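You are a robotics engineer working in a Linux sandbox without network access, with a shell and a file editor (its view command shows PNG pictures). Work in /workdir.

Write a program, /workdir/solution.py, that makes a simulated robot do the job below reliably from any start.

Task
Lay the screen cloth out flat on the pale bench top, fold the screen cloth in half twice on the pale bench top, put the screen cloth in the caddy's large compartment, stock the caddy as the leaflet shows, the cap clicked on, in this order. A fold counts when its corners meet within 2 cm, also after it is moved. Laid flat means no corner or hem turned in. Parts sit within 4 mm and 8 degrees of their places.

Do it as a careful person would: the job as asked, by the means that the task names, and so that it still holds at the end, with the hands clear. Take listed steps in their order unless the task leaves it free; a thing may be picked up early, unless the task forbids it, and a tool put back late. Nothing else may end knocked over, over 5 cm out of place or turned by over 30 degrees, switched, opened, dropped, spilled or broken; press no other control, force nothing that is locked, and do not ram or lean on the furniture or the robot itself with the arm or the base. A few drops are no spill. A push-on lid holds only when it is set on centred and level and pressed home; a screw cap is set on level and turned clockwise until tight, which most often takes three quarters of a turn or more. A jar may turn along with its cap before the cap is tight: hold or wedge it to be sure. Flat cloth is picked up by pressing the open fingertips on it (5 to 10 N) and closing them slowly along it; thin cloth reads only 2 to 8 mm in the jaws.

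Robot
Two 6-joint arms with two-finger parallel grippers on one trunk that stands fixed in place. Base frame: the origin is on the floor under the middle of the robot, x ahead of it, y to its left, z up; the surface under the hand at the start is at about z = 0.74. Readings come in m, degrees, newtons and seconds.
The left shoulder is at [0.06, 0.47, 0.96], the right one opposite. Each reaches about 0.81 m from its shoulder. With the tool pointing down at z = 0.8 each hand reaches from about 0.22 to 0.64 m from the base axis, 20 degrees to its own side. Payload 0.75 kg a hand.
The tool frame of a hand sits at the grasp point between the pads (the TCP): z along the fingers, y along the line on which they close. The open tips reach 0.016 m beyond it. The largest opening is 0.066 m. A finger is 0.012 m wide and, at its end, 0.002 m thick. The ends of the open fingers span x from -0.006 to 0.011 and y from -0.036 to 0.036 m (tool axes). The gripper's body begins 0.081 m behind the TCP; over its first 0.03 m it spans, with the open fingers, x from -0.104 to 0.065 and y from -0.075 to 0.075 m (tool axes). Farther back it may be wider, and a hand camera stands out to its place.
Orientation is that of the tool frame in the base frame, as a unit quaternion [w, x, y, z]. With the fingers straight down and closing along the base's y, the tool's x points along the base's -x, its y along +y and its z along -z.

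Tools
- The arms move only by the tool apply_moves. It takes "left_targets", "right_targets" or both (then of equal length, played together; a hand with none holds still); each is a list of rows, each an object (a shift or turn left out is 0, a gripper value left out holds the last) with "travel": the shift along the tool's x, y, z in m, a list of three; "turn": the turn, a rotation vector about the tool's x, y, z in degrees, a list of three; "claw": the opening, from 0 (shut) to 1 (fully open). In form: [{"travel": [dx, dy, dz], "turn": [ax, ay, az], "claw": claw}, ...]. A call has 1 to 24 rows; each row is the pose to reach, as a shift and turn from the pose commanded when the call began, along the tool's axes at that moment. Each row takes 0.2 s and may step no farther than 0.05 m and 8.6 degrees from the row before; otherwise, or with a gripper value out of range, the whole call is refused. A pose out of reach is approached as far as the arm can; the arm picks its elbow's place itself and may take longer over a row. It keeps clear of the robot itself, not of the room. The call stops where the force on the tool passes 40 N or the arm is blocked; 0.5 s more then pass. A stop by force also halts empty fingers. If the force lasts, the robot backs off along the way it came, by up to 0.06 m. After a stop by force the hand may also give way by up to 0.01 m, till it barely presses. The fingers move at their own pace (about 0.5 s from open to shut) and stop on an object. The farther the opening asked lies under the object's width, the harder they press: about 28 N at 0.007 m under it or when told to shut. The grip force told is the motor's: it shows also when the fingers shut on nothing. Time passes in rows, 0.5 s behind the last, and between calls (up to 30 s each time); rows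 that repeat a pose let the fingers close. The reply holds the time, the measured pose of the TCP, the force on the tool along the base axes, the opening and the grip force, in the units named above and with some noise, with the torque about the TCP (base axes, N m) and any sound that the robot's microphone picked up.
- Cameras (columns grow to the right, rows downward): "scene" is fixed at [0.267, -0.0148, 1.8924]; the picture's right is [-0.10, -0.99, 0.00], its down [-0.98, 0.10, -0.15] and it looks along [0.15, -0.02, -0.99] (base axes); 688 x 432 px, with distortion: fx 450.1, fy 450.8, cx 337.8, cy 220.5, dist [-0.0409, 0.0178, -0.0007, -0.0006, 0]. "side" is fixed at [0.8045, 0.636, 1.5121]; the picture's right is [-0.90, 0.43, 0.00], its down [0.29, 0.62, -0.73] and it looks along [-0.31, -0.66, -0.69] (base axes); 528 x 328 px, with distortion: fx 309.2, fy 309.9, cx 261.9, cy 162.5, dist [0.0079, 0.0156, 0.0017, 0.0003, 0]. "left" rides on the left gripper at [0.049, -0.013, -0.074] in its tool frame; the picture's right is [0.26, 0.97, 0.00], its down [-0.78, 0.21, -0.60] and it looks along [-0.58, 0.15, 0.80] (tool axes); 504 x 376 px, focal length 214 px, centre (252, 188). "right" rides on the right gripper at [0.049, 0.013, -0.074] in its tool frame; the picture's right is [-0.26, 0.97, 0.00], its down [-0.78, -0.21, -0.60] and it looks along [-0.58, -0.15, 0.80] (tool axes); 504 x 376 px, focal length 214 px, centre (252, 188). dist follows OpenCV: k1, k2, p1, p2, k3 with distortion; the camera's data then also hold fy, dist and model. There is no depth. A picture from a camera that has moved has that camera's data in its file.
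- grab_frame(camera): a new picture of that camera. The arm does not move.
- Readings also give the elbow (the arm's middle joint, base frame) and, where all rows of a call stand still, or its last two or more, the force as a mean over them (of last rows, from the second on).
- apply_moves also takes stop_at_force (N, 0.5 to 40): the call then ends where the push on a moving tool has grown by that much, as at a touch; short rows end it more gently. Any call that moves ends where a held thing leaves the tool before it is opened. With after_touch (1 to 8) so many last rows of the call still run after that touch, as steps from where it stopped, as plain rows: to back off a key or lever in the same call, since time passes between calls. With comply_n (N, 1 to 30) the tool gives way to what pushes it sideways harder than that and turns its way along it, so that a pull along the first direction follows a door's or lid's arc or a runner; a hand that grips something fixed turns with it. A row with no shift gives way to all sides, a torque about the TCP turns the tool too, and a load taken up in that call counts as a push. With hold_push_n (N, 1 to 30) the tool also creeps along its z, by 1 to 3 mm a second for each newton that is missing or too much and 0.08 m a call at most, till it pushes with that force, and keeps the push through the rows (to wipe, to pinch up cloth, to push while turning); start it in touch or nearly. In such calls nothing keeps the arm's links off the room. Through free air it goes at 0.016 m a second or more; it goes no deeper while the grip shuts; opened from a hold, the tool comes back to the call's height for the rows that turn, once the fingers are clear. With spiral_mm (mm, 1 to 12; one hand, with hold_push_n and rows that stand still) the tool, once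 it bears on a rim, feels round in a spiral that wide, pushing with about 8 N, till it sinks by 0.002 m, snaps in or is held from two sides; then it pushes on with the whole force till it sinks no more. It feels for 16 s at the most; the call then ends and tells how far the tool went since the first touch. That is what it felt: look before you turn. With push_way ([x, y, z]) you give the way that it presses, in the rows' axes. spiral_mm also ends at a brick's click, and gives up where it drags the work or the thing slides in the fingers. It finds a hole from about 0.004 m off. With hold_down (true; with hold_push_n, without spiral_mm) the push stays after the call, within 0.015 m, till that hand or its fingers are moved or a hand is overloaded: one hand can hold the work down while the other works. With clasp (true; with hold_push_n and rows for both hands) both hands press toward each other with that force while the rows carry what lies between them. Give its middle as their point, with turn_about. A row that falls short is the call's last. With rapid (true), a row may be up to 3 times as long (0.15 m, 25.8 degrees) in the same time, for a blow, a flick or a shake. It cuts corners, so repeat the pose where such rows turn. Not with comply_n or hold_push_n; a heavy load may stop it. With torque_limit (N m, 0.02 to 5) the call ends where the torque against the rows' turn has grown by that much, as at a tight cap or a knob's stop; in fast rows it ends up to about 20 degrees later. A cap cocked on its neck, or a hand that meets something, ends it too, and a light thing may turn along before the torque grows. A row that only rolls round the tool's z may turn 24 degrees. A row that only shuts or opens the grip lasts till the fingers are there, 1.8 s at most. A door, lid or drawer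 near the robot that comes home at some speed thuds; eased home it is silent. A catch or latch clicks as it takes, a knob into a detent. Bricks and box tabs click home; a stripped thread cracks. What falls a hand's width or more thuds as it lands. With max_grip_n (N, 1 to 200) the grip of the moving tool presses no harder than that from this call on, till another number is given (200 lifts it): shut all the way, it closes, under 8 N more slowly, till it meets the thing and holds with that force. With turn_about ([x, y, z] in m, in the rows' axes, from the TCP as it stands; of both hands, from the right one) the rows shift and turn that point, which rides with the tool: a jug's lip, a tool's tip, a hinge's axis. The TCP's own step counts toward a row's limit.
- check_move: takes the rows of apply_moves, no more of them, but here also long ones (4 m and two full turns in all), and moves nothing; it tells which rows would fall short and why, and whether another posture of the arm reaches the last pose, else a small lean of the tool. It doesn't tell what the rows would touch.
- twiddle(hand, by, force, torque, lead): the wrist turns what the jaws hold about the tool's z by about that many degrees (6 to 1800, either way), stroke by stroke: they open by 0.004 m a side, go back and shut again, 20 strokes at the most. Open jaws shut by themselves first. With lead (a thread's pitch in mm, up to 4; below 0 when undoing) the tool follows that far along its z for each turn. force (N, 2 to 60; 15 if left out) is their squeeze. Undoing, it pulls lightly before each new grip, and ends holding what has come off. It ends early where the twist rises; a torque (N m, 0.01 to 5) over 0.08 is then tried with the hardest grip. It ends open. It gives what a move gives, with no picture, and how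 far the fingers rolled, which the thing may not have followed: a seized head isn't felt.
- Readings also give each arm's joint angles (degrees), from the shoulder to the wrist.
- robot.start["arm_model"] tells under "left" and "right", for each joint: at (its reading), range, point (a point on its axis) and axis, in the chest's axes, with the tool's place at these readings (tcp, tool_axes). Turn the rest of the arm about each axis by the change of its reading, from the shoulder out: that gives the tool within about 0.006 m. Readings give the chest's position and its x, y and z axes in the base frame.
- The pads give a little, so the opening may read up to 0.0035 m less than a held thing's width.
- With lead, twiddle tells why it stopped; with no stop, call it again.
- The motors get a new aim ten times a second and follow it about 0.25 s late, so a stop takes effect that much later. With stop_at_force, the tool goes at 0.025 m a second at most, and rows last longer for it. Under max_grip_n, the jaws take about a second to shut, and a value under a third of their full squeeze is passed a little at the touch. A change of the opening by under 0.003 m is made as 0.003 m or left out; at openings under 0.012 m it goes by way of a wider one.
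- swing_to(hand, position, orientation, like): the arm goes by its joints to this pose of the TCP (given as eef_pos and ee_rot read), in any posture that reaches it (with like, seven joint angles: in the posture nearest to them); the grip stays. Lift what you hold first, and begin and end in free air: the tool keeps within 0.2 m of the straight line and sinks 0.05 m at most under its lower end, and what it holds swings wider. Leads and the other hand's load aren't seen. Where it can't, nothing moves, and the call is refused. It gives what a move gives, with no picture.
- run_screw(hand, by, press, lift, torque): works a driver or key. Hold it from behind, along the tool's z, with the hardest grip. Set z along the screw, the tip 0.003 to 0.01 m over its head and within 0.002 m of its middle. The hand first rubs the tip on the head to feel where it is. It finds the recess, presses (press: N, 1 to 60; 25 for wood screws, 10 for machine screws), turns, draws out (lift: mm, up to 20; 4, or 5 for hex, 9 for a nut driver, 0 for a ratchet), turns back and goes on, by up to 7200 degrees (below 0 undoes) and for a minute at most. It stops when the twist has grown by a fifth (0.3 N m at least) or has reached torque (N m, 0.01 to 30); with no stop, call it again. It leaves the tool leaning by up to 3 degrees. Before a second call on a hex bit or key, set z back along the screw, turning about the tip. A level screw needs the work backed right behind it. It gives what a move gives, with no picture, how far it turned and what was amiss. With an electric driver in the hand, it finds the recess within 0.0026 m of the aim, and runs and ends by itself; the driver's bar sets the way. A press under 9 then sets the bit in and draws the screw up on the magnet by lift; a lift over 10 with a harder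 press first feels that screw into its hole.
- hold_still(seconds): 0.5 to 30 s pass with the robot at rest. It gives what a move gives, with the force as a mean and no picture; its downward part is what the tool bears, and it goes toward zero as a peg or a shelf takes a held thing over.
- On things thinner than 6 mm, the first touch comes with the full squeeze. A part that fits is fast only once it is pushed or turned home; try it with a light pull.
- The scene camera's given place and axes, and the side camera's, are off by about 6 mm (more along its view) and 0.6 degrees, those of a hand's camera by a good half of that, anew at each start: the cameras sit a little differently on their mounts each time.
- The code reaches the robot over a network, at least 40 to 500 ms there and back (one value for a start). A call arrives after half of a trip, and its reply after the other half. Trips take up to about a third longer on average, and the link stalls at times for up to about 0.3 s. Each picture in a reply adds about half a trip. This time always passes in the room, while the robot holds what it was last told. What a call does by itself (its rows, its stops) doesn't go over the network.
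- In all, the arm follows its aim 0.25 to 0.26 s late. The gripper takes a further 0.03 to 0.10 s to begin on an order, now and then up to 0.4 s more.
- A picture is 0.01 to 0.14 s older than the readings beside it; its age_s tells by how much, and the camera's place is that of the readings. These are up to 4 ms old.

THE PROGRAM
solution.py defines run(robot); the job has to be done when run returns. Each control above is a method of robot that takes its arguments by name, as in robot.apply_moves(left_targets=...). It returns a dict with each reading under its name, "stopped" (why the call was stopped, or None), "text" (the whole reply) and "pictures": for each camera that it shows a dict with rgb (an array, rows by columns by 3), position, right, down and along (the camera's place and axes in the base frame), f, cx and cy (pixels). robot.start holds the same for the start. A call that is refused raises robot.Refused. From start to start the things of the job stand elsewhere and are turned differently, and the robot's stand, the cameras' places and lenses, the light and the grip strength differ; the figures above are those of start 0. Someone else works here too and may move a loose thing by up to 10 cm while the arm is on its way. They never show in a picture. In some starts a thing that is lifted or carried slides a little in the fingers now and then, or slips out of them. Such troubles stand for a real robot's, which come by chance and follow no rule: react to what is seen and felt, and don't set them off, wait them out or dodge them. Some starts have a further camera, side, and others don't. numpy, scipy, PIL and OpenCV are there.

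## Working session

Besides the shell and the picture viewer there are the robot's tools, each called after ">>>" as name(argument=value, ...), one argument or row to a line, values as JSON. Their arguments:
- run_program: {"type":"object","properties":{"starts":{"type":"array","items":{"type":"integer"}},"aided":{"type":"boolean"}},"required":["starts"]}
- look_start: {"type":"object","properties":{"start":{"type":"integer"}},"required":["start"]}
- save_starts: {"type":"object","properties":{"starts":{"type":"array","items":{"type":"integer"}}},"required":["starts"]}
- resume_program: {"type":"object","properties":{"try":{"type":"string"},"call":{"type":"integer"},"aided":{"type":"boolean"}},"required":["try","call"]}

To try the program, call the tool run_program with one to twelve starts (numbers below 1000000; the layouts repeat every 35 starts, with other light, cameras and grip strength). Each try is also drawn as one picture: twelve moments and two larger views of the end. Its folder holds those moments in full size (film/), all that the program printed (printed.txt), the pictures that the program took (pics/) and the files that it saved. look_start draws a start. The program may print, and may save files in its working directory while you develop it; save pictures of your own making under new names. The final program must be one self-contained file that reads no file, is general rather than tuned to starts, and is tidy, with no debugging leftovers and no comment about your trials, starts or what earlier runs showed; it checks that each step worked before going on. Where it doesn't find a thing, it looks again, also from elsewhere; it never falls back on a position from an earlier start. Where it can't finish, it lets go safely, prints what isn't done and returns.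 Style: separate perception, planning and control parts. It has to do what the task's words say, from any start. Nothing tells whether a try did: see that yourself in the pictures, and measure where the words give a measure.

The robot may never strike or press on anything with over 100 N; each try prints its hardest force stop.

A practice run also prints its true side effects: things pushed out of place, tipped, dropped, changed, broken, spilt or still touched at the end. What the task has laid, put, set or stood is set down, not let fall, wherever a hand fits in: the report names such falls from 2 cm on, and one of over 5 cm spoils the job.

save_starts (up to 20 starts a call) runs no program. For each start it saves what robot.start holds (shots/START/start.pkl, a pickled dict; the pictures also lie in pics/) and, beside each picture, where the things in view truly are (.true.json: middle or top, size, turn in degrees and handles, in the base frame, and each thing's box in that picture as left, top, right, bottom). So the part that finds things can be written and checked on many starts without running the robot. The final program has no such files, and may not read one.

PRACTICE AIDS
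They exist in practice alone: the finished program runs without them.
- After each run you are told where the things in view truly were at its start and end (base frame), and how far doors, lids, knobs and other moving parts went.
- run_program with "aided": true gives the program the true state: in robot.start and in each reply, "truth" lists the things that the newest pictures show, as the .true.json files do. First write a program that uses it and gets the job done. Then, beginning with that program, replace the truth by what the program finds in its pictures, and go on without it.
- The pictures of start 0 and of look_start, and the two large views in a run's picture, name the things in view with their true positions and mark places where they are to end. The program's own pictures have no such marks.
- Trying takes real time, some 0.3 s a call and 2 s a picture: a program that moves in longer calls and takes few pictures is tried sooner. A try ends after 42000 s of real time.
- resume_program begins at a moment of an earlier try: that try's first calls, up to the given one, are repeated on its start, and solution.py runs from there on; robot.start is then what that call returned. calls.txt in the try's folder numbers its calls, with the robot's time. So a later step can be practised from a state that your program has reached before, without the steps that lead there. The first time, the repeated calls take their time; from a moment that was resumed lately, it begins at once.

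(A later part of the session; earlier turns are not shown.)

```bash
cd /workdir/dev; cat > a76.py <<'E'
import glob,re,pickle,numpy as np,os,time
from lib import *
from kd import unpack,PN
F=['066_start26/k600','066_start26/k603','103_start101/k921','103_start101/k930','108_start142/k1084','108_start142/k1093']+['109_start140/k%d'%k for k in (790,792,801,803,812,814,823,825,834,845,856)]
last=None
for f in F:
    K=pickle.load(open('/workdir/runs/'+f+'_held.pkl','rb')); P=PN[K['part']]; T=K['truth'][P.name]; view=unpack(K['view']).unmasked(); hand=Pose(*K['hand']); guess=Sighting(P,*K['guess'])
    if last and last[0]==f[:12]: guess=last[1].carried(last[2],hand)
    def moved(x):
        turn = turn_matrix(np.radians(x[3] * hand.axes[:, 1] + x[4] * np.cross(hand.axes[:, 1], guess.axis)))
        return Sighting(guess.part, hand.place + turn @ (guess.foot - hand.place + hand.axes @ x[:3]), turn @ guess.axis)
    t0=time.time()
    keys=[(s,t,u) for s in (*range(0, 25, 4), -4) for t in (0, -5, 5, -11, 11, -18, 18) for u in (0,-3,3,-6,6)]
    starts=[np.r_[s / 1000 * guess.axis @ hand.axes, t, u] for s,t,u in keys]
    steps=np.array([0.002, 0.001, 0.002, 2, 2]); fewest = max(0.9 * len(shown_edges(view, moved(starts[0]), 0)[0]), 10)
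    merit = lambda x, scale: crispness(view, moved(x), scale, 0, fewest) - 0.006 * np.log1p((x / steps) ** 2).sum()
    o=sorted(range(len(keys)),key=lambda i:-merit(starts[i],3)); R=[]
    for i in o[:12]:
        c=climb(lambda x: merit(x, 1),climb(lambda x: merit(x, 3), starts[i], steps, 1),steps/2,1); s2=moved(c)
        R.append((crispness(view,s2,1,0,fewest),c,s2))
    s,c,s2=max(R,key=lambda r:r[0]); last=(f[:12],s2,hand)
    print(f,'true tilt',T['tilt'],' '.join('%.0f'%(100*r[0]) for r in R),(c*[1e3,1e3,1e3,1,1]).round(1),'dz %.0f t %.0f'%(1000*(s2.foot[2]-T['foot_top_z'][0]),s2.tilt),'%.1fs'%(time.time()-t0))
E
python3 a76.py
```

```text
066_start26/k600 true tilt 7 61 53 54 51 50 60 49 50 52 51 54 49 [-21.    0.7 -13.1  -1.1   0. ] dz 26 t 1 1.4s
066_start26/k603 true tilt 5 61 61 61 61 61 61 61 61 61 61 61 61 [ 0.3 -0.5 -1.  -1.6 -1.7] dz 25 t 2 1.3s
103_start101/k921 true tilt 3 70 70 70 67 67 70 70 70 61 70 70 70 [ 0.2 -0.8 -1.4  0.4  4. ] dz 2 t 3 2.2s
103_start101/k930 true tilt 4 73 73 73 71 73 71 73 73 71 73 62 73 [-0.2  0.5 -0.2  2.1 -0.3] dz 2 t 5 2.3s
108_start142/k1084 true tilt 5 70 70 70 70 70 59 62 58 70 70 70 63 [-2.3 -0.9  1.7  4.5  2.1] dz 2 t 5 2.2s
108_start142/k1093 true tilt 3 68 68 68 68 68 68 68 67 68 68 68 68 [-0.7 -0.1 -1.   0.8  1.5] dz 1 t 3 2.1s
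109_start140/k790 true tilt 5 73 73 73 73 51 73 73 73 73 54 73 62 [-4.6 -1.2 -6.6  2.5  2.6] dz 2 t 5 2.3s
109_start140/k792 true tilt 4 72 72 72 72 72 72 72 72 60 72 60 72 [ 0.3  0.2 -0.3  0.2 -0. ] dz 3 t 5 1.9s
109_start140/k801 true tilt 17 68 68 68 68 56 68 68 56 58 55 68 58 [-3.5 -0.5 -3.5 12.7  1. ] dz 7 t 18 2.1s
109_start140/k803 true tilt 15 68 68 68 68 68 68 68 68 68 58 68 68 [ 0.2 -0.1 -0.3 -0.2 -0.1] dz 5 t 16 2.2s
109_start140/k812 true tilt 10 69 63 68 63 69 69 69 69 58 63 69 69 [ 1.   1.  -4.5 -5.5 -3.2] dz 4 t 10 2.4s
109_start140/k814 true tilt 9 68 68 68 68 68 68 68 68 68 68 56 68 [-1.2 -0.6 -0.2  0.2 -0.1] dz 4 t 10 2.1s
109_start140/k823 true tilt 23 66 66 66 66 66 66 66 58 58 57 66 66 [ 0.2  0.3 -0.2 13.8  1.1] dz 6 t 24 2.3s
109_start140/k825 true tilt 17 68 68 68 68 68 60 68 68 59 67 68 68 [-0.1 -0.1  0.1 -0.   0.1] dz 6 t 18 2.1s
109_start140/k834 true tilt 25 64 64 64 64 59 64 64 64 64 64 64 64 [ 0.5  0.3 -0.1  7.2 -0.7] dz 7 t 25 2.4s
109_start140/k845 true tilt 32 61 60 61 58 61 60 60 61 50 61 52 52 [ 0.1  0.1 -0.6  7.2  0. ] dz 8 t 32 2.0s
109_start140/k856 true tilt 38 53 55 52 54 52 55 55 55 52 56 54 53 [-11.   -1.6  -3.4  19.1   3.8] dz 21 t 52 2.1s
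```

```bash
cd /workdir/dev; cat ed.py | head -20; python3 - <<'E'
from ed import sub
sub('src/23_things_view.py',
("    starts = starts[:1] + sorted(starts[1:], key=lambda x: -with_colour(x, 3))[:2]\n",
 "    starts = starts[:1] + [x for rank in (merit, with_colour) for x in sorted(starts[1:], key=lambda x: -rank(x, 3))[:3]]\n"),
('''    """A part between the pads: it may have slid, or turned about the line on which they close."""''',
 '''    """A part between the pads: it may have slid, turned about the line on which they close, or tipped a little across it."""'''),
('''    slides = [np.r_[-slide / 1000 * UP @ hand.axes, turn, 0] for slide in (*range(0, 41, 4), -5, -10)
              for turn in (0, -5, 5, -11, 11, -18, 18, -27, 27)]
    seen = fit_edges(view.unmasked(), moved, [0.002, 0.001, 0.002, 2, 0.7], slides)
''','''    slides = [np.r_[-slide / 1000 * UP @ hand.axes, turn, tip] for slide in (*range(0, 41, 4), -4, -8, -12, -16)
              for turn in (0, -5, 5, -11, 11, -18, 18, -27, 27) for tip in ((0, -3.5, 3.5) if slide < 5 else [0])]
    seen = fit_edges(view.unmasked(), moved, [0.002, 0.001, 0.002, 2, 1.5], slides)
'''))
E
python3 build.py dbg.py t12.py; python3 a74.py; cat > a77.py <<'E'
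import glob,re,pickle,numpy as np,os,time,random,collections
from lib import *
from kd import unpack,PN
random.seed(1); fs=[f for f in sorted(glob.glob('/workdir/runs/*/k*_held.pkl')) if int(f[14:17])>=84]; random.shuffle(fs); D=collections.defaultdict(list)
for f in fs[:170]:
    K=pickle.load(open(f,'rb')); P=PN[K['part']]; T=K['truth'].get(P.name); V=unpack(K['view']); h=Pose(*K['hand']); g=Sighting(P,*K['guess'])
    l=[l for l in open(os.path.dirname(f)+'/log.txt') if l.startswith('[%d '%K['n']) and 'inspect' in l]
    if not T or not l: continue
    m=re.search(r'tilt (\S+) score (\S+) foot (\[.*?\])',l[0]); s=fit_held(V,g,h)
    r=(*(1000*s.foot-eval(m[3])),s.tilt-float(m[1]),s.score-float(m[2])); D[P.name].append(r)
    if max(map(abs,r[:4]))>1.5: print(f[14:],P.name,np.round(r,2),'true',T['tilt'],'old tilt',m[1],'dz new %.1f'%(1000*(s.foot[2]-T['foot_top_z'][0])))
for p,R in D.items(): print(p,len(R),np.mean(R,0).round(2),np.std(R,0).round(2))
E
timeout 500 python3 a77.py
```

```text
def sub(p,*pairs):
    p='/workdir/'+p; s=open(p).read()
    for a,b in pairs:
        assert s.count(a)==1,(p,a,s.count(a)); s=s.replace(a,b)
    open(p,'w').write(s)
def cut(p,a,b,new):
    p='/workdir/'+p; s=open(p).read(); i=s.index(a); j=s.index(b,i) if b else len(s); open(p,'w').write(s[:i]+new+s[j:])

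def rep(p,a,b): sub('src/'+p,(a,b))
066_start26/k600_held.pkl pump cap 0.54 dz -1 tilt 4 true 7  2.2s
066_start26/k603_held.pkl pump cap 0.72 dz 0 tilt 4 true 5  2.2s
066_start26/k605_held.pkl pump cap 0.70 dz -0 tilt 4 true 5  2.3s
103_start101/k921_held.pkl dusting brush 0.70 dz 2 tilt 3 true 3  1.8s
103_start101/k923_held.pkl dusting brush 0.69 dz 1 tilt 3 true 3  1.8s
103_start101/k930_held.pkl dusting brush 0.73 dz 2 tilt 4 true 4  2.0s
108_start142/k1084_held.pkl dusting brush 0.70 dz 2 tilt 5 true 5  1.9s
108_start142/k1093_held.pkl dusting brush 0.68 dz 1 tilt 3 true 3  1.8s
108_start142/k1095_held.pkl dusting brush 0.62 dz 2 tilt 5 true 3  2.0s
109_start140/k790_held.pkl dusting brush 0.73 dz 2 tilt 5 true 5  3.5s
109_start140/k792_held.pkl dusting brush 0.72 dz 3 tilt 5 true 4  3.5s
109_start140/k801_held.pkl dusting brush 0.53 dz -15 tilt 0 true 17  1.9s
109_start140/k803_held.pkl dusting brush 0.54 dz -9 tilt 0 true 15  1.9s
109_start140/k812_held.pkl dusting brush 0.69 dz 4 tilt 10 true 10  3.6s
109_start140/k814_held.pkl dusting brush 0.55 dz -10 tilt 0 true 9  1.6s
109_start140/k823_held.pkl dusting brush 0.53 dz -11 tilt 6 true 23  3.4s
109_start140/k825_held.pkl dusting brush 0.54 dz -11 tilt 0 true 17  1.8s
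109_start140/k834_held.pkl dusting brush 0.64 dz 7 tilt 25 true 25  3.6s
109_start140/k836_held.pkl dusting brush 0.47 dz -12 tilt 0 true 25  1.8s
109_start140/k845_held.pkl dusting brush 0.47 dz -14 tilt 1 true 32  1.8s
109_start140/k847_held.pkl dusting brush 0.46 dz -14 tilt 1 true 31  1.9s
109_start140/k856_held.pkl dusting brush 0.44 dz -17 tilt 0 true 38  1.7s
109_start140/k858_held.pkl dusting brush 0.46 dz -17 tilt 0 true 38  1.8s
103_start104/k113_held.pkl air bulb [ 0.12 -2.22  1.31 -0.01  0.02] true 1 old tilt 0.5 dz new -0.7
084_start56/k127_held.pkl air bulb [-3.42 -5.8  -0.26  5.19  0.01] true 1 old tilt 0.2 dz new -3.3
screen cleaner 26 [-0.   -0.01  0.03  0.01  0.  ] [0.1  0.07 0.12 0.03 0.  ]
pump cap 58 [-0.   -0.03 -0.    0.    0.  ] [0.08 0.06 0.08 0.03 0.  ]
swab tube 37 [-0.01  0.   -0.02 -0.    0.  ] [0.07 0.08 0.13 0.03 0.  ]
air bulb 38 [-0.09 -0.26  0.05  0.13  0.  ] [0.56 0.99 0.28 0.83 0.  ]
dusting brush 11 [-0.   -0.02  0.   -0.02  0.  ] [0.06 0.08 0.04 0.03 0.  ]
```

```bash
cd /workdir/dev; python3 - <<'E'
from ed import sub
sub('src/23_things_view.py',
('''for tip in ((0, -3.5, 3.5) if slide < 5 else [0])]
    seen = fit_edges(view.unmasked(), moved, [0.002, 0.001, 0.002, 2, 1.5], slides)
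''','''for tip in ([0] if slide > 5 or guess.part.soft else (0, -3.5, 3.5))]
    seen = fit_edges(view.unmasked(), moved, [0.002, 0.001, 0.002, 2, 0.7 if guess.part.soft else 1.5], slides)
'''),
('''    grip_width: float
''','''    grip_width: float
    crisp: float                  # how clearly its edges show at the least when it is in its place
'''),
("(1, 4), 0.064, 0.036)","(1, 4), 0.064, 0.036, 0.42)"),("(0,), 0.022, 0.027)","(0,), 0.022, 0.027, 0.64)"),
("(1, 4), 0.058, 0.016, 88,","(1, 4), 0.058, 0.016, 0.53, 88,"),("(3,), 0.07, 0.027)","(3,), 0.07, 0.027, 0.58)"),("0.051, 0.05, 78,","0.051, 0.05, 0.58, 78,"))
sub('src/24_bench.py',("seen.score > 0.42 and","seen.score > part.crisp and"))
sub('src/52_part_skills.py',
("# the part is at self.held with the hand at self.grip\n","# the part is at self.held with the hand at self.grip\n        self.crispest = 0.5                               # how clearly it has shown there at best\n"),
('''        if seen.score < 0.4:
            raise Mishap(f"the {self.part.name} sits badly in the fingers")
        self.grip, self.held = hand, seen
''','''        if seen.score < 0.8 * self.crispest:
            raise Mishap(f"the {self.part.name} sits badly in the fingers")
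        self.grip, self.held, self.crispest = hand, seen, max(seen.score, self.crispest)
'''))
E
python3 build.py dbg.py t12.py; cat > a78.py <<'E'
from a70 import *
d='/workdir/runs/108_start142'; b,_,_=loadc(sorted(glob.glob(d+'/c8*.pkl'))[-1]); I=[]
for n in (940,958,1026):
    V=handview(d,n); g=resting(BRUSH,np.array([.3296,.2013]),0.744); f=fit_resting(V,g,0.744)
    print(n,'exp col %.2f crisp %.2f'%(g.scored(V).score,crispness(V,g,2)),'fit',f.foot,'%.2f %.2f'%(f.score,crispness(V,f,2)), (lambda s:s and (s.foot,s.tilt,s.score))(find_part(V,BRUSH,b.floor_at,[g])))
    s=fit_seated(V,g,0.758); print('   seated',s.foot,s.tilt,s.score)
    im=V.rgb.astype(np.uint8).copy(); I.append(im); I.append(np.stack([(colour_match(V,c)*127+128).astype(np.uint8) for c in ('orange','dark','tray')],-1))
    p=V.project(g.at(0.04)).round().astype(int); print(tints(V)[p[1],p[0]-6:p[0]+7:3].round(2).tolist())
Image.fromarray(np.vstack([np.hstack(I[k:k+2]) for k in (0,2)])).save('/workdir/view/a.png')
E
rm -f ../view/a.png; python3 a78.py; grep -h "take dusting brush" ../runs/{066,084,10*}_start*/log.txt | awk '{print $6,$7,$8,$11,$15}' | tr '\n' ';'
```

```text
940 exp col 0.15 crisp 0.71 fit [0.33127603 0.20291282 0.744     ] 0.17 0.71 (array([0.33113622, 0.20295203, 0.744     ]), 0.0, np.float64(0.17030144581549134))
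   seated [0.33001482 0.20205546 0.74271012] 0.5065775021761795 0.6872149686525703
[[0.11999999731779099, 0.14000000059604645, -0.7699999809265137], [0.09000000357627869, 0.14000000059604645, -0.7300000190734863], [0.10999999940395355, 0.11999999731779099, -0.800000011920929], [0.12999999523162842, 0.15000000596046448, -0.800000011920929], [0.03999999910593033, 0.10000000149011612, -0.6000000238418579]]
958 exp col 0.18 crisp 0.68 fit [0.32966055 0.2052502  0.744     ] 0.20 0.69 (array([0.32962668, 0.20460353, 0.744     ]), 0.0, np.float64(0.197851424033675))
   seated [0.33000241 0.20148911 0.74436688] 0.33974125202806577 0.6844128647895709
[[0.11999999731779099, 0.1599999964237213, -0.800000011920929], [0.10999999940395355, 0.1899999976158142, -0.7300000190734863], [0.12999999523162842, 0.15000000596046448, -0.7400000095367432], [0.14000000059604645, 0.14000000059604645, -0.7799999713897705], [0.019999999552965164, 0.07999999821186066, -0.6600000262260437]]
1026 exp col 0.17 crisp 0.69 fit [0.32970132 0.20609065 0.744     ] 0.19 0.68 (array([0.24867447, 0.31073802, 0.74836314]), 88.0, np.float64(0.43164996611094814))
   seated [0.33008698 0.20184626 0.74134681] 0.21222669180163456 0.6819177471367683
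[[0.07999999821186066, 0.12999999523162842, -0.7400000095367432], [0.14000000059604645, 0.11999999731779099, -0.75], [0.11999999731779099, 0.14000000059604645, -0.7300000190734863], [0.11999999731779099, 0.17000000178813934, -0.7900000214576721], [0.07000000029802322, 0.12999999523162842, -0.75]]
left 38 270 ([254.6, 0.52);left 38 285 ([324.2, 0.56);right 38 90 ([357.7, 0.44);left 38 0 ([316.9, 0.48);right 38 75 ([307.8, 0.4);left 38 0 ([363.2, 0.59);right 38 90 ([393.4, 0.47);left 38 0 ([329.3, 0.58);right 38 90 ([360.8, 0.48);right 38 60 ([356.6, 0.46);right 45 75 ([320.1, 0.54);left 38 300 ([386.1, 0.56);left 38 270 ([255.5, 0.59);right 38 90 ([332.4, 0.49);left 38 285 ([327.3, 0.62);right 38 90 ([362.5, 0.46);right 38 60 ([334.5, 0.34);right 38 90 ([271.7, 0.39);left 38 285 ([321.7, 0.42);right 38 90 ([352.6, 0.46);right 45 75 None 744.0;right 52 90 None 744.0;right 45 75 None 744.0;right 52 90 None 744.0;right 45 75 None 744.0;right 52 90 ([248.7, 0.43);left 70 0 ([329.3, 0.64);left 38 345 ([331.7, 0.55);right 38 90 ([383.7, 0.46);right 38 75 ([272.3, 0.37);right 38 75 ([330.0, 0.46);left 38 300 ([388.3, 0.55);right 38 30 ([424.5, 0.67);left 38 345 ([326.9, 0.55);right 38 90 ([363.7, 0.47);left 38 0 ([335.9, 0.47);right 38 90 ([364.4, 0.48);
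```

View /workdir/view/a.png

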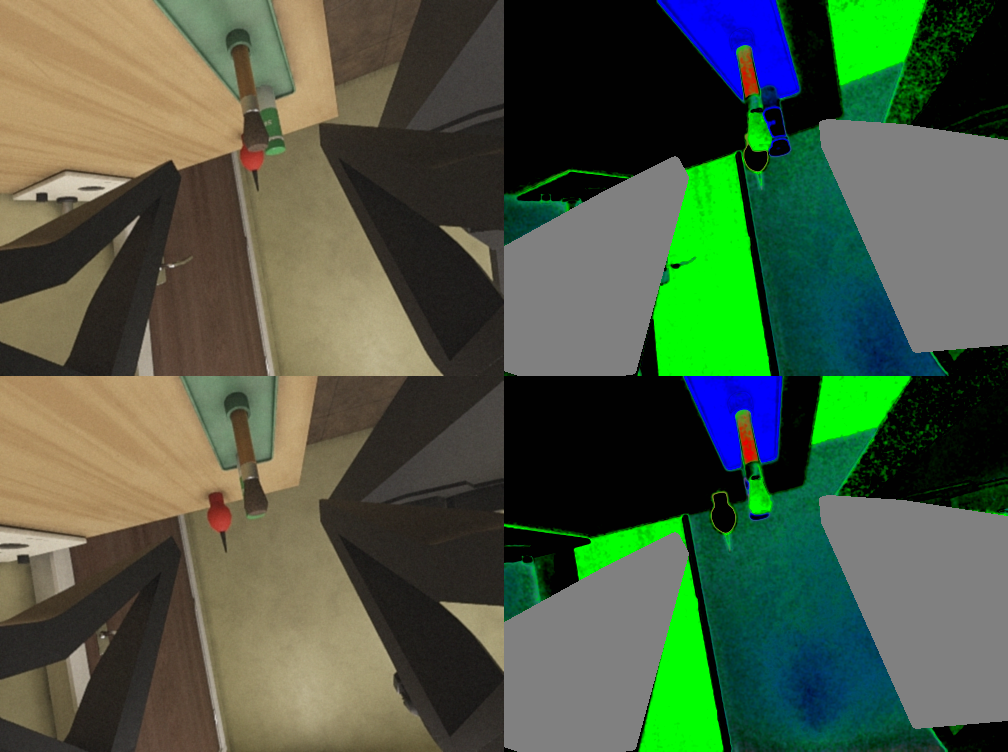

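```bash
cd /workdir/dev; python3 - <<'E'
from ed import sub
sub('src/23_things_view.py',
('''    from_close_by = view.joints is not None
    merit = lambda fit: agreement(view, fit.pieces())[0] * fit.score * (1.0 if fit.standing else 0.75)
    fits = sorted((fit for fit in fits if fit.score > 0.1 and (not from_close_by or crispness(view, fit, 2) > 0.38)), key=merit)
    rivals = [fit for fit in fits if length(fit.middle - fits[-1].middle) < 0.012]      # a lying cap has a standing one's outline
    return max(rivals, key=lambda fit: merit(fit) * (crispness(view, fit, 1) ** 8 if from_close_by else 1), default=None)
''','''    merit = lambda fit: agreement(view, fit.pieces())[0] * fit.score * (1.0 if fit.standing else 0.75)
    fits = sorted((fit for fit in fits if fit.score > 0.1 and edges_tell(view, fit) > 0.38), key=lambda fit: merit(fit) * edges_tell(view, fit) ** 4)
    rivals = [fit for fit in fits if length(fit.middle - fits[-1].middle) < 0.012]      # a lying cap has a standing one's outline
    return max(rivals, key=lambda fit: merit(fit) * edges_tell(view, fit, 1) ** 8, default=None)
'''),
('''def find_part(view''','''def edges_tell(view, sighting, scale=2):
    """The crispness in a picture of a hand's camera; from afar it tells nothing either way."""
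    return 0.5 if view.joints is None else crispness(view, sighting, scale)


def find_part(view'''),
("if sighting and sighting.score > least:","if sighting and (sighting.score > least or edges_tell(view, sighting) > 0.63):"))
sub('src/50_control.py',
('''        """Go to a pose through free air; this also makes the commanded pose known exactly."""
        arm = self.arms[side]
''','''        """Go to a pose through free air, if there is a way; this also makes the commanded pose known exactly."""
        arm = self.arms[side]
        before = arm.command, arm.aim, arm.way, arm.trim, False
'''),
('''                arm.lost_command()
        raise Mishap(f"the {side} arm cannot get to its pose")
''','''                arm.command, arm.aim, arm.way, arm.trim, arm.in_step = before
'''),
('''            self.travel({side: stowed(side) for side in away}, speed=0.3)
''','''            self.travel({side: stowed(side) for side in away}, speed=0.3)
        for side in sides:
            if not self.arms[side].in_step:
                self.swing(side, stowed(side))
'''),
('''        """Come down to a pose in free air by small steps, trimming the command after each."""
        arm = self.arms[side]
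        for height in (0.007, 0.0035, 0.0):
            self.play({side: straight(arm.goal, pose.shifted(UP * height), speed=0.04) + [pose.shifted(UP * height)]})
            arm.trim -= np.clip(0.8 * (arm.aim - arm.joints), -0.4, 0.4)
''','''        """Come down to a pose in free air by small steps, trimming the command after each; anew if the hand ends well off it."""
        arm = self.arms[side]
        for height in (0.007, 0.0035, 0.0):
            self.play({side: straight(arm.goal, pose.shifted(UP * height), speed=0.04) + [pose.shifted(UP * height)]})
            arm.trim -= np.clip(0.8 * (arm.aim - arm.joints), -0.4, 0.4)
        if tries > 1 and length(arm.pose.tip - pose.tip) > 0.004:
            log('ease again', mm(arm.pose.tip - pose.tip), arm.trim.round(2), (arm.aim - arm.joints).round(2))  #D
            self.move(side, pose.shifted(UP * 0.013), speed=0.04)
            self.ease_down(side, pose, tries - 1)
'''),("def ease_down(self, side, pose):","def ease_down(self, side, pose, tries=3):"))
E
cat ../src/60_setup.py; python3 build.py dbg.py t12.py; python3 a78.py | grep exp; python3 f2.py 109 | cut -c1-260; cat ../src/22_cloth_view.py
```

```text
# ======================================================================================
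# The job: getting ready
# ======================================================================================

SURVEY_POSES = {        # azimuth, reach, height, lean, twist
    "left": [(58, 0.42, 0.97, 0, -20), (48, 0.54, 0.95, 0, 30), (45, 0.62, 0.94, 25, -30), (35, 0.48, 0.94, -10, -60),
             (20, 0.42, 0.94, 0, 60), (25, 0.32, 0.95, 10, 0), (60, 0.56, 0.94, 20, -70), (38, 0.46, 0.98, -15, 70)],
    "right": [(50, 0.40, 0.97, 0, -20), (48, 0.54, 0.95, 0, 30), (45, 0.62, 0.94, 25, -30), (28, 0.52, 0.92, -10, -50),
              (10, 0.50, 0.92, 0, 60), (25, 0.32, 0.92, 10, 0), (30, 0.56, 0.90, 15, -70), (35, 0.44, 0.96, -15, 70)]}


def get_ready(rig):
    """Clear the scene camera's view and calibrate the cameras and arms on the bench top."""
    for side in SIDES:
        here = rig.arms[side].pose
        rig.swing(side, Pose(at_height(here.place, max(here.place[2], 1.0)), hand_axes(0)))
    rig.travel({side: stowed(side) for side in SIDES}, openings={side: FULL_OPENING for side in SIDES})
    scene, views = rig.look("scene", 3), {side: [] for side in SIDES}
    given = scene.pose
    for attempt in range(2):
        for side in SIDES:
            for azimuth, reach, z, lean, twist in SURVEY_POSES[side]:
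                rig.travel({side: polar_pose(side, azimuth - 6 * attempt, reach - 0.04 * attempt, z, lean, twist)})
                views[side].append(rig.look(side))
            rig.travel({side: stowed(side)})
        scene.pose, errors = given, {side: ArmErrors(side) for side in SIDES}
        misfit = calibrate(scene, views, errors)
        if misfit < 6:
            rig.scene_pose = scene.pose
            for side in SIDES:
                rig.arms[side].errors = errors[side]
            return scene
    raise Trouble("the cameras could not be calibrated on the bench top")
940 exp col 0.15 crisp 0.71 fit [0.33127603 0.20291282 0.744     ] 0.17 0.71 (array([0.33113622, 0.20295203, 0.744     ]), 0.0, np.float64(0.17030144581549134))
958 exp col 0.18 crisp 0.68 fit [0.32966055 0.2052502  0.744     ] 0.20 0.69 (array([0.32962668, 0.20460353, 0.744     ]), 0.0, np.float64(0.197851424033675))
1026 exp col 0.17 crisp 0.69 fit [0.32970132 0.20609065 0.744     ] 0.19 0.68 (array([0.32970638, 0.20609715, 0.744     ]), 0.0, np.float64(0.19185517214802078))
75 606 [375.2, -0.9] -31 [30, -7] [[338.7, -77.5], [452.3, -95.5]] -99: P48 h48 h48/55 
      u [149 157 156 153] v [72 68 68 72] z [1 7 10 11] max 12 top 0.755 share 1.03 [152.4, 153.3] OK
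75 1138 [377.6, -5.4] -32 [30, -7] [[338.7, -77.5], [452.3, -95.5]] -99: P77 
75 1161 [370.4, 2.3] -33 [30, -7] [[338.7, -77.5], [452.3, -95.5]] -99: P0 
75 1173 [365.3, 0.9] -32 [30, -7] [[338.7, -77.5], [452.3, -95.5]] -99: P55 h19 
75 1198 [353.9, 12.5] -31 [30, -7] [[338.7, -77.5], [452.3, -95.5]] -99: P24 h24 h24/43 
      u [141 149 155 141] v [69 67 68 60] z [2 5 8 19] max 19 top 0.759 share 1.01 [149.8, 153.1] OK
109 623 [378.6, -0.9] -32 [30, -7] [[307.2, -92.0], [420.8, -110.0]] -99: P42 h36 h36/40 
      u [133 154 152 147] v [73 63 60 55] z [1 1 3 15] max 26 top 0.756 share 1.01 [152.4, 152.9] OK
109 926 [382.1, -2.7] -31 [30, -7] [[307.2, -92.0], [420.8, -110.0]] -99: P47 h47 h47/46 
      u [145 152 151 139] v [69 63 67 62] z [1 2 8 21] max 23 top 0.761 share 1.01 [149.4, 152.6] OK
131 250 [378.7, -0.4] -31 [30, -7] [[344.7, -50.5], [458.3, -68.5]] -99: P51 h48 h48/54 
      u [138 142 145 145] v [70 70 70 71] z [1 2 4 12] max 13 top 0.755 share 1.01 [150.4, 151.9] OK
131 504 [382.1, -0.4] -32 [30, -7] [[344.7, -50.5], [458.3, -68.5]] -99: P37 h37 h37/54 
      u [148 156 127 120] v [59 57 83 84] z [1 1 9 16] max 48 top 0.759 share 1.08 [156.7, 170.2]
140 585 [390.7, -32.5] -32 [30, -7] [[359.0, -86.2], [469.0, -119.8]] -107: P46 h46 h46/45 
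      u [144 148 151 146] v [67 60 63 59] z [4 6 8 18] max 16 top 0.758 share 1.00 [148.2, 151.8] OK
141 672 [408.9, -50.0] -23 [30, -7] [[392.0, -71.7], [502.0, -105.3]] -107: P23 
141 695 [397.6, -37.6] -25 [30, -7] [[392.0, -71.7], [502.0, -105.3]] -107: P0 
141 707 [389.5, -34.7] -24 [30, -7] [[392.0, -71.7], [502.0, -105.3]] -107: P46 h46 h46/53 
      u [145 144 146 143] v [60 54 59 63] z [1 10 12 13] max 13 top 0.755 share 1.01 [150.1, 151.0] OK
142 301 [381.9, -13.8] -31 [30, -7] [[359.2, -75.5], [472.8, -93.5]] -99: P40 h40 h40/41 
      u [132 141 146 142] v [71 66 69 69] z [1 2 7 9] max 15 top 0.755 share 1.01 [149.0, 150.6] OK
142 891 [379.3, -12.1] -31 [30, -7] [[359.2, -75.5], [472.8, -93.5]] -99: P47 h47 h45/43 
      u [140 147 147 143] v [58 58 61 66] z [1 1 8 14] max 16 top 0.759 share 1.03 [153.0, 153.0] OK
143 403 [378.9, -1.0] -32 [30, -7] [[344.7, -77.5], [458.3, -95.5]] -99: P74 
143 426 [371.0, 6.0] -33 [30, -7] [[344.7, -77.5], [458.3, -95.5]] -99: P35 h35 h35/45 
      u [140 145 147 148] v [68 68 69 68] z [1 6 9 9] max 11 top 0.756 share 1.00 [148.3, 152.1] OK
143 700 [382.7, -1.7] -30 [30, -7] [[344.7, -77.5], [458.3, -95.5]] -99: P48 h19 
143 725 [370.5, 4.6] -32 [30, -7] [[344.7, -77.5], [458.3, -95.5]] -99: P26 
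143 748 [360.7, 5.4] -33 [30, -7] [[344.7, -77.5], [458.3, -95.5]] -99: P54 h32 h32/51 
      u [136 144 146 146] v [71 69 69 72] z [2 2 11 13] max 15 top 0.758 share 0.99 [148.4, 150.9] OK
146 324 [386.0, -6.4] -31 [30, -7] [[348.7, -56.5], [462.3, -74.5]] -99: P22 
146 347 [373.4, -3.1] -31 [30, -7] [[348.7, -56.5], [462.3, -74.5]] -99: P0 
146 359 [368.3, -4.1] -30 [30, -7] [[348.7, -56.5], [462.3, -74.5]] -99: P51 h46 h46/49 
      u [146 152 151 141] v [62 59 61 59] z [1 4 6 19] max 19 top 0.759 share 1.01 [150.9, 150.9] OK
146 850 [383.2, -27.1] -14 [35, -2] [[348.7, -56.5], [462.3, -74.5]] -99: P46 h46 h43/51 
      u [143 148 150 140] v [68 64 61 57] z [1 4 11 9] max 14 top 0.759 share 1.01 [148.9, 151.2] OK
147 927 [372.8, 1.7] -32 [30, -7] [[313.2, -75.5], [426.8, -93.5]] -99: P34 h31 h31/29 
      u [151 153 192 124] v [43 -87 -22 48] z [2 1 1 3] max 138 top 0.777 share 1.35 [191.1, 209.8]
148 239 [386.0, -43.2] -25 [30, -7] [[340.0, -73.7], [450.0, -107.3]] -107: P53 h53 h53/46 
      u [133 143 143 145] v [69 68 63 69] z [1 4 11 15] max 18 top 0.756 share 1.03 [151.8, 153.6] OK
148 767 [383.1, -40.3] -26 [30, -7] [[340.0, -73.7], [450.0, -107.3]] -107: P23 
148 791 [373.7, -28.9] -27 [30, -7] [[340.0, -73.7], [450.0, -107.3]] -107: P0 
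148 804 [367.4, -28.0] -26 [30, -7] [[340.0, -73.7], [450.0, -107.3]] -107: P44 h44 h44/40 
      u [127 132 163 155] v [72 66 45 34] z [4 11 2 12] max 48 top 0.757 share 1.11 [163.0, 166.7]
149 742 [408.9, -42.4] -23 [30, -7] [[373.5, -73.7], [483.5, -107.3]] -107: P59 h57 h57/44 
      u [140 178 198 150] v [64 -26 -47 60] z [2 4 8 13] max 125 top 0.775 share 1.22 [179.3, 195.4]
150 431 [406.3, -56.1] -24 [30, -7] [[340.7, -104.5], [454.3, -122.5]] -99: P50 h50 h50/52 
      u [142 153 152 149] v [68 68 70 69] z [1 4 5 12] max 13 top 0.755 share 1.00 [148.2, 152.6] OK
150 681 [402.6, -52.8] -24 [30, -7] [[340.7, -104.5], [454.3, -122.5]] -99: P24 
150 704 [389.6, -45.5] -24 [30, -7] [[340.7, -104.5], [454.3, -122.5]] -99: P0 
150 727 [378.4, -46.2] -23 [30, -7] [[340.7, -104.5], [454.3, -122.5]] -99: P36 h36 h36/26 
      u [153 176 185 123] v [57 12 -23 80] z [5 1 1 1] max 120 top 0.77 share 1.14 [179.6, 182.2]


# ======================================================================================
# Perception: the cloth's outline
# ======================================================================================

CLOTH_SIDE = 0.294
CLOTH_Z = BENCH_Z + 0.002
CURL, TUCK = 0.004, 0.02          # the leeway for a corner that curls, and for one that is turned in
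SHADOW = 0.3                      # the logarithm of how much darker the cloth is under a corner that is turned over


def yellowness(view):
    """How much less blue than the bench top each warm pixel is: 0 on the wood, up to 0.6 on the cloth."""
    if "yellow" not in view.cache:
        tint = tints(view)
        warm = (tint[..., 0] > -0.16) & (tint[..., 0] < 0.24) & (tint[..., 2] > -1.3)
        view.cache["yellow"] = (1 - np.exp(-tint[..., 1])) * warm
    return view.cache["yellow"]


def cloth_mask(view, grid, z=CLOTH_Z):
    """The cloth on a map. Its sheen makes some folds pale, so the border is set by the yellow next to it."""
    yellow = remap(yellowness(view), grid.pixels(view, z))
    pixel = (view.pose.place[2] - z) / view.focal[0] / grid.cell
    rough = yellow > 0.13
    mask = shrink(rough, 2.2 * pixel) | (rough & (yellow > 0.5 * cv2.dilate(yellow, disc(2.5 * pixel))))
    return grow(shrink(mask, 0.002 / grid.cell), 0.002 / grid.cell), yellow


def polygon_area(points):
    x, y = points.T
    return 0.5 * float(x @ np.roll(y, -1) - y @ np.roll(x, -1))


def resampled(ring, step):
    """Evenly spaced points along a closed line."""
    ring = np.vstack([ring, ring[:1]])
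    way = np.r_[0, np.cumsum(length(np.diff(ring, axis=0)))]
    marks = np.linspace(0, way[-1], max(int(way[-1] / step), 8), endpoint=False)
    return np.stack([np.interp(marks, way, ring[:, k]) for k in range(2)], -1)


def crossing(*lines):
    """Where the straight lines through two sets of points meet."""
    normals = np.array([np.linalg.svd(points - points.mean(0))[2][1] for points in lines])
    return np.linalg.lstsq(normals, [normal @ points.mean(0) for normal, points in zip(normals, lines)], rcond=None)[0]


class Outline:
    """The cloth's outline on the bench, anticlockwise."""
    STEP = 0.002

    def __init__(self, points):
        self.points = resampled(points if polygon_area(points) > 0 else points[::-1], self.STEP)
        self.area = polygon_area(self.points)
        self.share = self.area / CLOTH_SIDE ** 2
        moments = cv2.moments(self.points.astype(np.float32) * 1000)
        self.middle = np.array([moments["m10"], moments["m01"]]) / moments["m00"] / 1000

    def along(self, index, way):
        """The point so far along the outline from the point with that index."""
        return self.points[(index + int(round(way / self.STEP))) % len(self.points)]

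    def depth(self, points):
        """How far inside the outline each point lies; negative outside."""
        ring = (self.points * 1000).astype(np.float32)
        return np.array([cv2.pointPolygonTest(ring, (float(x), float(y)), True)
                         for x, y in np.atleast_2d(points)[:, :2] * 1000]) / 1000

    def angles(self, span):
        """The inner angle at each point, between the points span before and behind it."""
        index = np.arange(len(self.points))
        back, ahead = self.along(index, -span) - self.points, self.along(index, span) - self.points
        return np.degrees(np.arctan2(ahead[:, 0] * back[:, 1] - ahead[:, 1] * back[:, 0], (back * ahead).sum(1))) % 360

    def tips(self, span=0.03, widest=135):
        """The indices of the outline's sharp points, sharpest first."""
        angles, reach = self.angles(span), int(span / self.STEP)
        around_each = np.min([np.roll(angles, shift) for shift in range(-reach, reach + 1)], axis=0)
        return sorted(np.flatnonzero((angles <= around_each) & (angles < widest)), key=lambda i: angles[i])

    def outward(self, index, span=0.03):
        """The direction in which the outline points at a tip, or faces on an edge."""
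        chord = unit(self.points[index] - self.along(index, -span)) + unit(self.along(index, span) - self.points[index])
        return unit([chord[1], -chord[0]])

    def bulge(self, first, second):
        """How far the outline strays from the straight line between two of its points, on the straighter side."""
        low, high = sorted((first, second))
        along = unit(self.points[high] - self.points[low])
        off = abs((self.points - self.points[low]) @ [-along[1], along[0]])
        return float(min(off[low:high + 1].max(), np.r_[off[high:], off[:low + 1]].max()))

    def corners(self):
        """The indices of the four points that lie farthest into the corners of the smallest box round the outline."""
        angle = cv2.minAreaRect(self.points.astype(np.float32) * 1000)[2]
        return [int((self.points @ direction(angle + 45 + 90 * k)).argmax()) for k in range(4)]

    def box(self):
        """The width and the length of the smallest box round the outline."""
        return np.sort(cv2.minAreaRect(self.points.astype(np.float32) * 1000)[1]) / 1000

    def spread(self, way):
        """How widely the outline is spread in a direction."""
        return float(np.std(self.points @ way))

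    def stretch(self, index, first, last):
        """The points from so far to so far along the outline from the point with that index."""
        return self.points[(index + np.arange(int(first / self.STEP), int(last / self.STEP) + 1)) % len(self.points)]

    def full_corner(self, index, near=0.035, far=0.09):
        """Where the straight stretches of outline before and behind a corner would meet."""
        return crossing(self.stretch(index, -far, -near), self.stretch(index, near, far))

    def frame(self):
        """The corners of the four straight lines through the middles of the sides."""
        corners, count = self.corners(), len(self.points)
        spans = [(after - index) % count * self.STEP for index, after in zip(corners, np.roll(corners, -1))]
        sides = [self.stretch(index, 0.17 * span, 0.83 * span) for index, span in zip(corners, spans)]
        return np.array([crossing(sides[k - 1], sides[k]) for k in range(4)])

    def weave(self):
        """The ends of five lines from side to side, in each of the two directions of the weave."""
        frame, lines = self.frame(), []
        for a, b, c, d in (frame, np.roll(frame, 1, 0)):
            for ends in np.linspace([a, d], [b, c], 11)[1::2]:
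                lines.append(ends + self.depth(ends)[:, None] * unit(ends - ends[::-1]))
        return np.reshape(lines, (2, 5, 2, 2))

    def side_facing(self, way):
        """The middle of the side that faces a direction, and the way in from there."""
        frame = self.frame()
        sides = [((frame[k] + frame[k - 1]) / 2, direction(heading(frame[k] - frame[k - 1]) + 90)) for k in range(4)]
        return min(sides, key=lambda side: side[1] @ way)

    def full_corners(self):
        return np.array([self.full_corner(index) for index in self.corners()])

    def corner_towards(self, way):
        """The corner that lies farthest in a direction, and by how much the cloth falls short of it."""
        corner = max(self.full_corners(), key=lambda corner: corner @ way)
        return corner, -self.depth(corner)[0]

    def sides(self):
        """The lengths of the sides between those corners, and how far the outline strays from each."""
        corners = self.corners()
        pairs = list(zip(corners, corners[1:] + corners[:1]))
        return np.array([(length(self.points[a] - self.points[b]), self.bulge(a, b)) for a, b in pairs]).T


def lies_flat(cloth, leeway=0.0):
    """Whether the outline is that of the whole square, with all its hems out and its corners short by the leeway at most."""
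    corners = cloth.full_corners()
    return (cloth.share > 0.93 and length(corners - np.roll(corners, 1, 0)).min() > CLOTH_SIDE - 0.017
            and cloth.depth(corners).min() > -0.0085 - leeway and cloth.sides()[1].max() < 0.012 + leeway)


def lies_folded(cloth, folds, leeway=0.0):
    """Whether the outline is that of the square folded in half so often; a layer that is out of line widens or skews it."""
    size, corners = np.array([CLOTH_SIDE / 2, CLOTH_SIDE / folds]), cloth.full_corners()
    sides = np.sort(length(corners - np.roll(corners, 1, 0))) - np.repeat(size, 2)
    diagonal = length(corners[:2] - corners[2:]).max() - length(size)
    most = (0.009, 0.0085)[folds - 1] + leeway
    return (-0.014 - leeway < sides.min() and sides.max() < most and -0.004 - leeway < diagonal < most - 0.0005
            and cloth.depth(corners).min() > -most - 0.0025 and abs(cloth.share * 2 ** folds - 1) < 0.076 / folds + 8 * leeway)


def see_cloth(view, floor_at, z=CLOTH_Z):
    """The outline of the largest yellow patch on the bench, or None."""
    grid = Grid(np.array([0.1, -0.75]), np.array([0.9, 0.65]), 0.001)
    mask, yellow = cloth_mask(view, grid, z)
    patches = [patch for patch in blobs(mask, smallest=6000)
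               if np.percentile(yellow[patch], 90) > 0.25 and (floor_at(grid.xy[patch]) > 0).mean() > 0.6]
    if not patches:
        return None
    ring = max(cv2.findContours(patches[0].astype(np.uint8), cv2.RETR_EXTERNAL, cv2.CHAIN_APPROX_NONE)[0], key=len)
    return Outline(grid.place(ring[:, 0, ::-1].astype(float)))


def slant(camera, place, way):
    """How far a camera's line of sight to a place on the cloth runs towards a heading for each metre that it falls."""
    return (place - camera[:2]) @ direction(way) / (camera[2] - CLOTH_Z)


@dataclass
class Curl:
    """How a corner of the cloth lies. One that is tucked under is neither pointed nor shaded."""
    rise: float = 0.0           # above the bench
    pointed: bool = False       # it stands up with its tip
    shaded: bool = False        # its tip leans back over the cloth


def see_curl(views, corner, way):
    """The more aslant of two views shows a corner that stands up as jutting out farther towards a heading."""
    along, across = np.mgrid[-0.04:0.05:0.0005, -0.036:0.036:0.001]
    places = at_height(corner + np.dstack([along, across]) @ rot_z(way)[:2, :2].T, CLOTH_Z)
    cloths = [blobs((sample(yellowness(view), view.project(places)) > 0.15) | (along < -0.035))[0] for view in views]
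    edges = np.where(cloths, along, along[0]).max(1)
    juts = edges.max(1)
    slants = [slant(view.pose.place, corner + jut * direction(way), way) for view, jut in zip(views, juts)]
    beside = edges[1].take(edges[1].argmax() + np.array([-16, 16]), mode="clip")
    light = sample(tints(views[1])[..., 2], views[1].project(places))[shrink(cloths[1], 1.5) & (np.hypot(along, across) < 0.042)]
    return Curl(0.003 + (juts[1] - juts[0]) / (slants[1] - slants[0]), beside.max() < juts[1] - 0.011, np.median(light) - light.min() > SHADOW)
```

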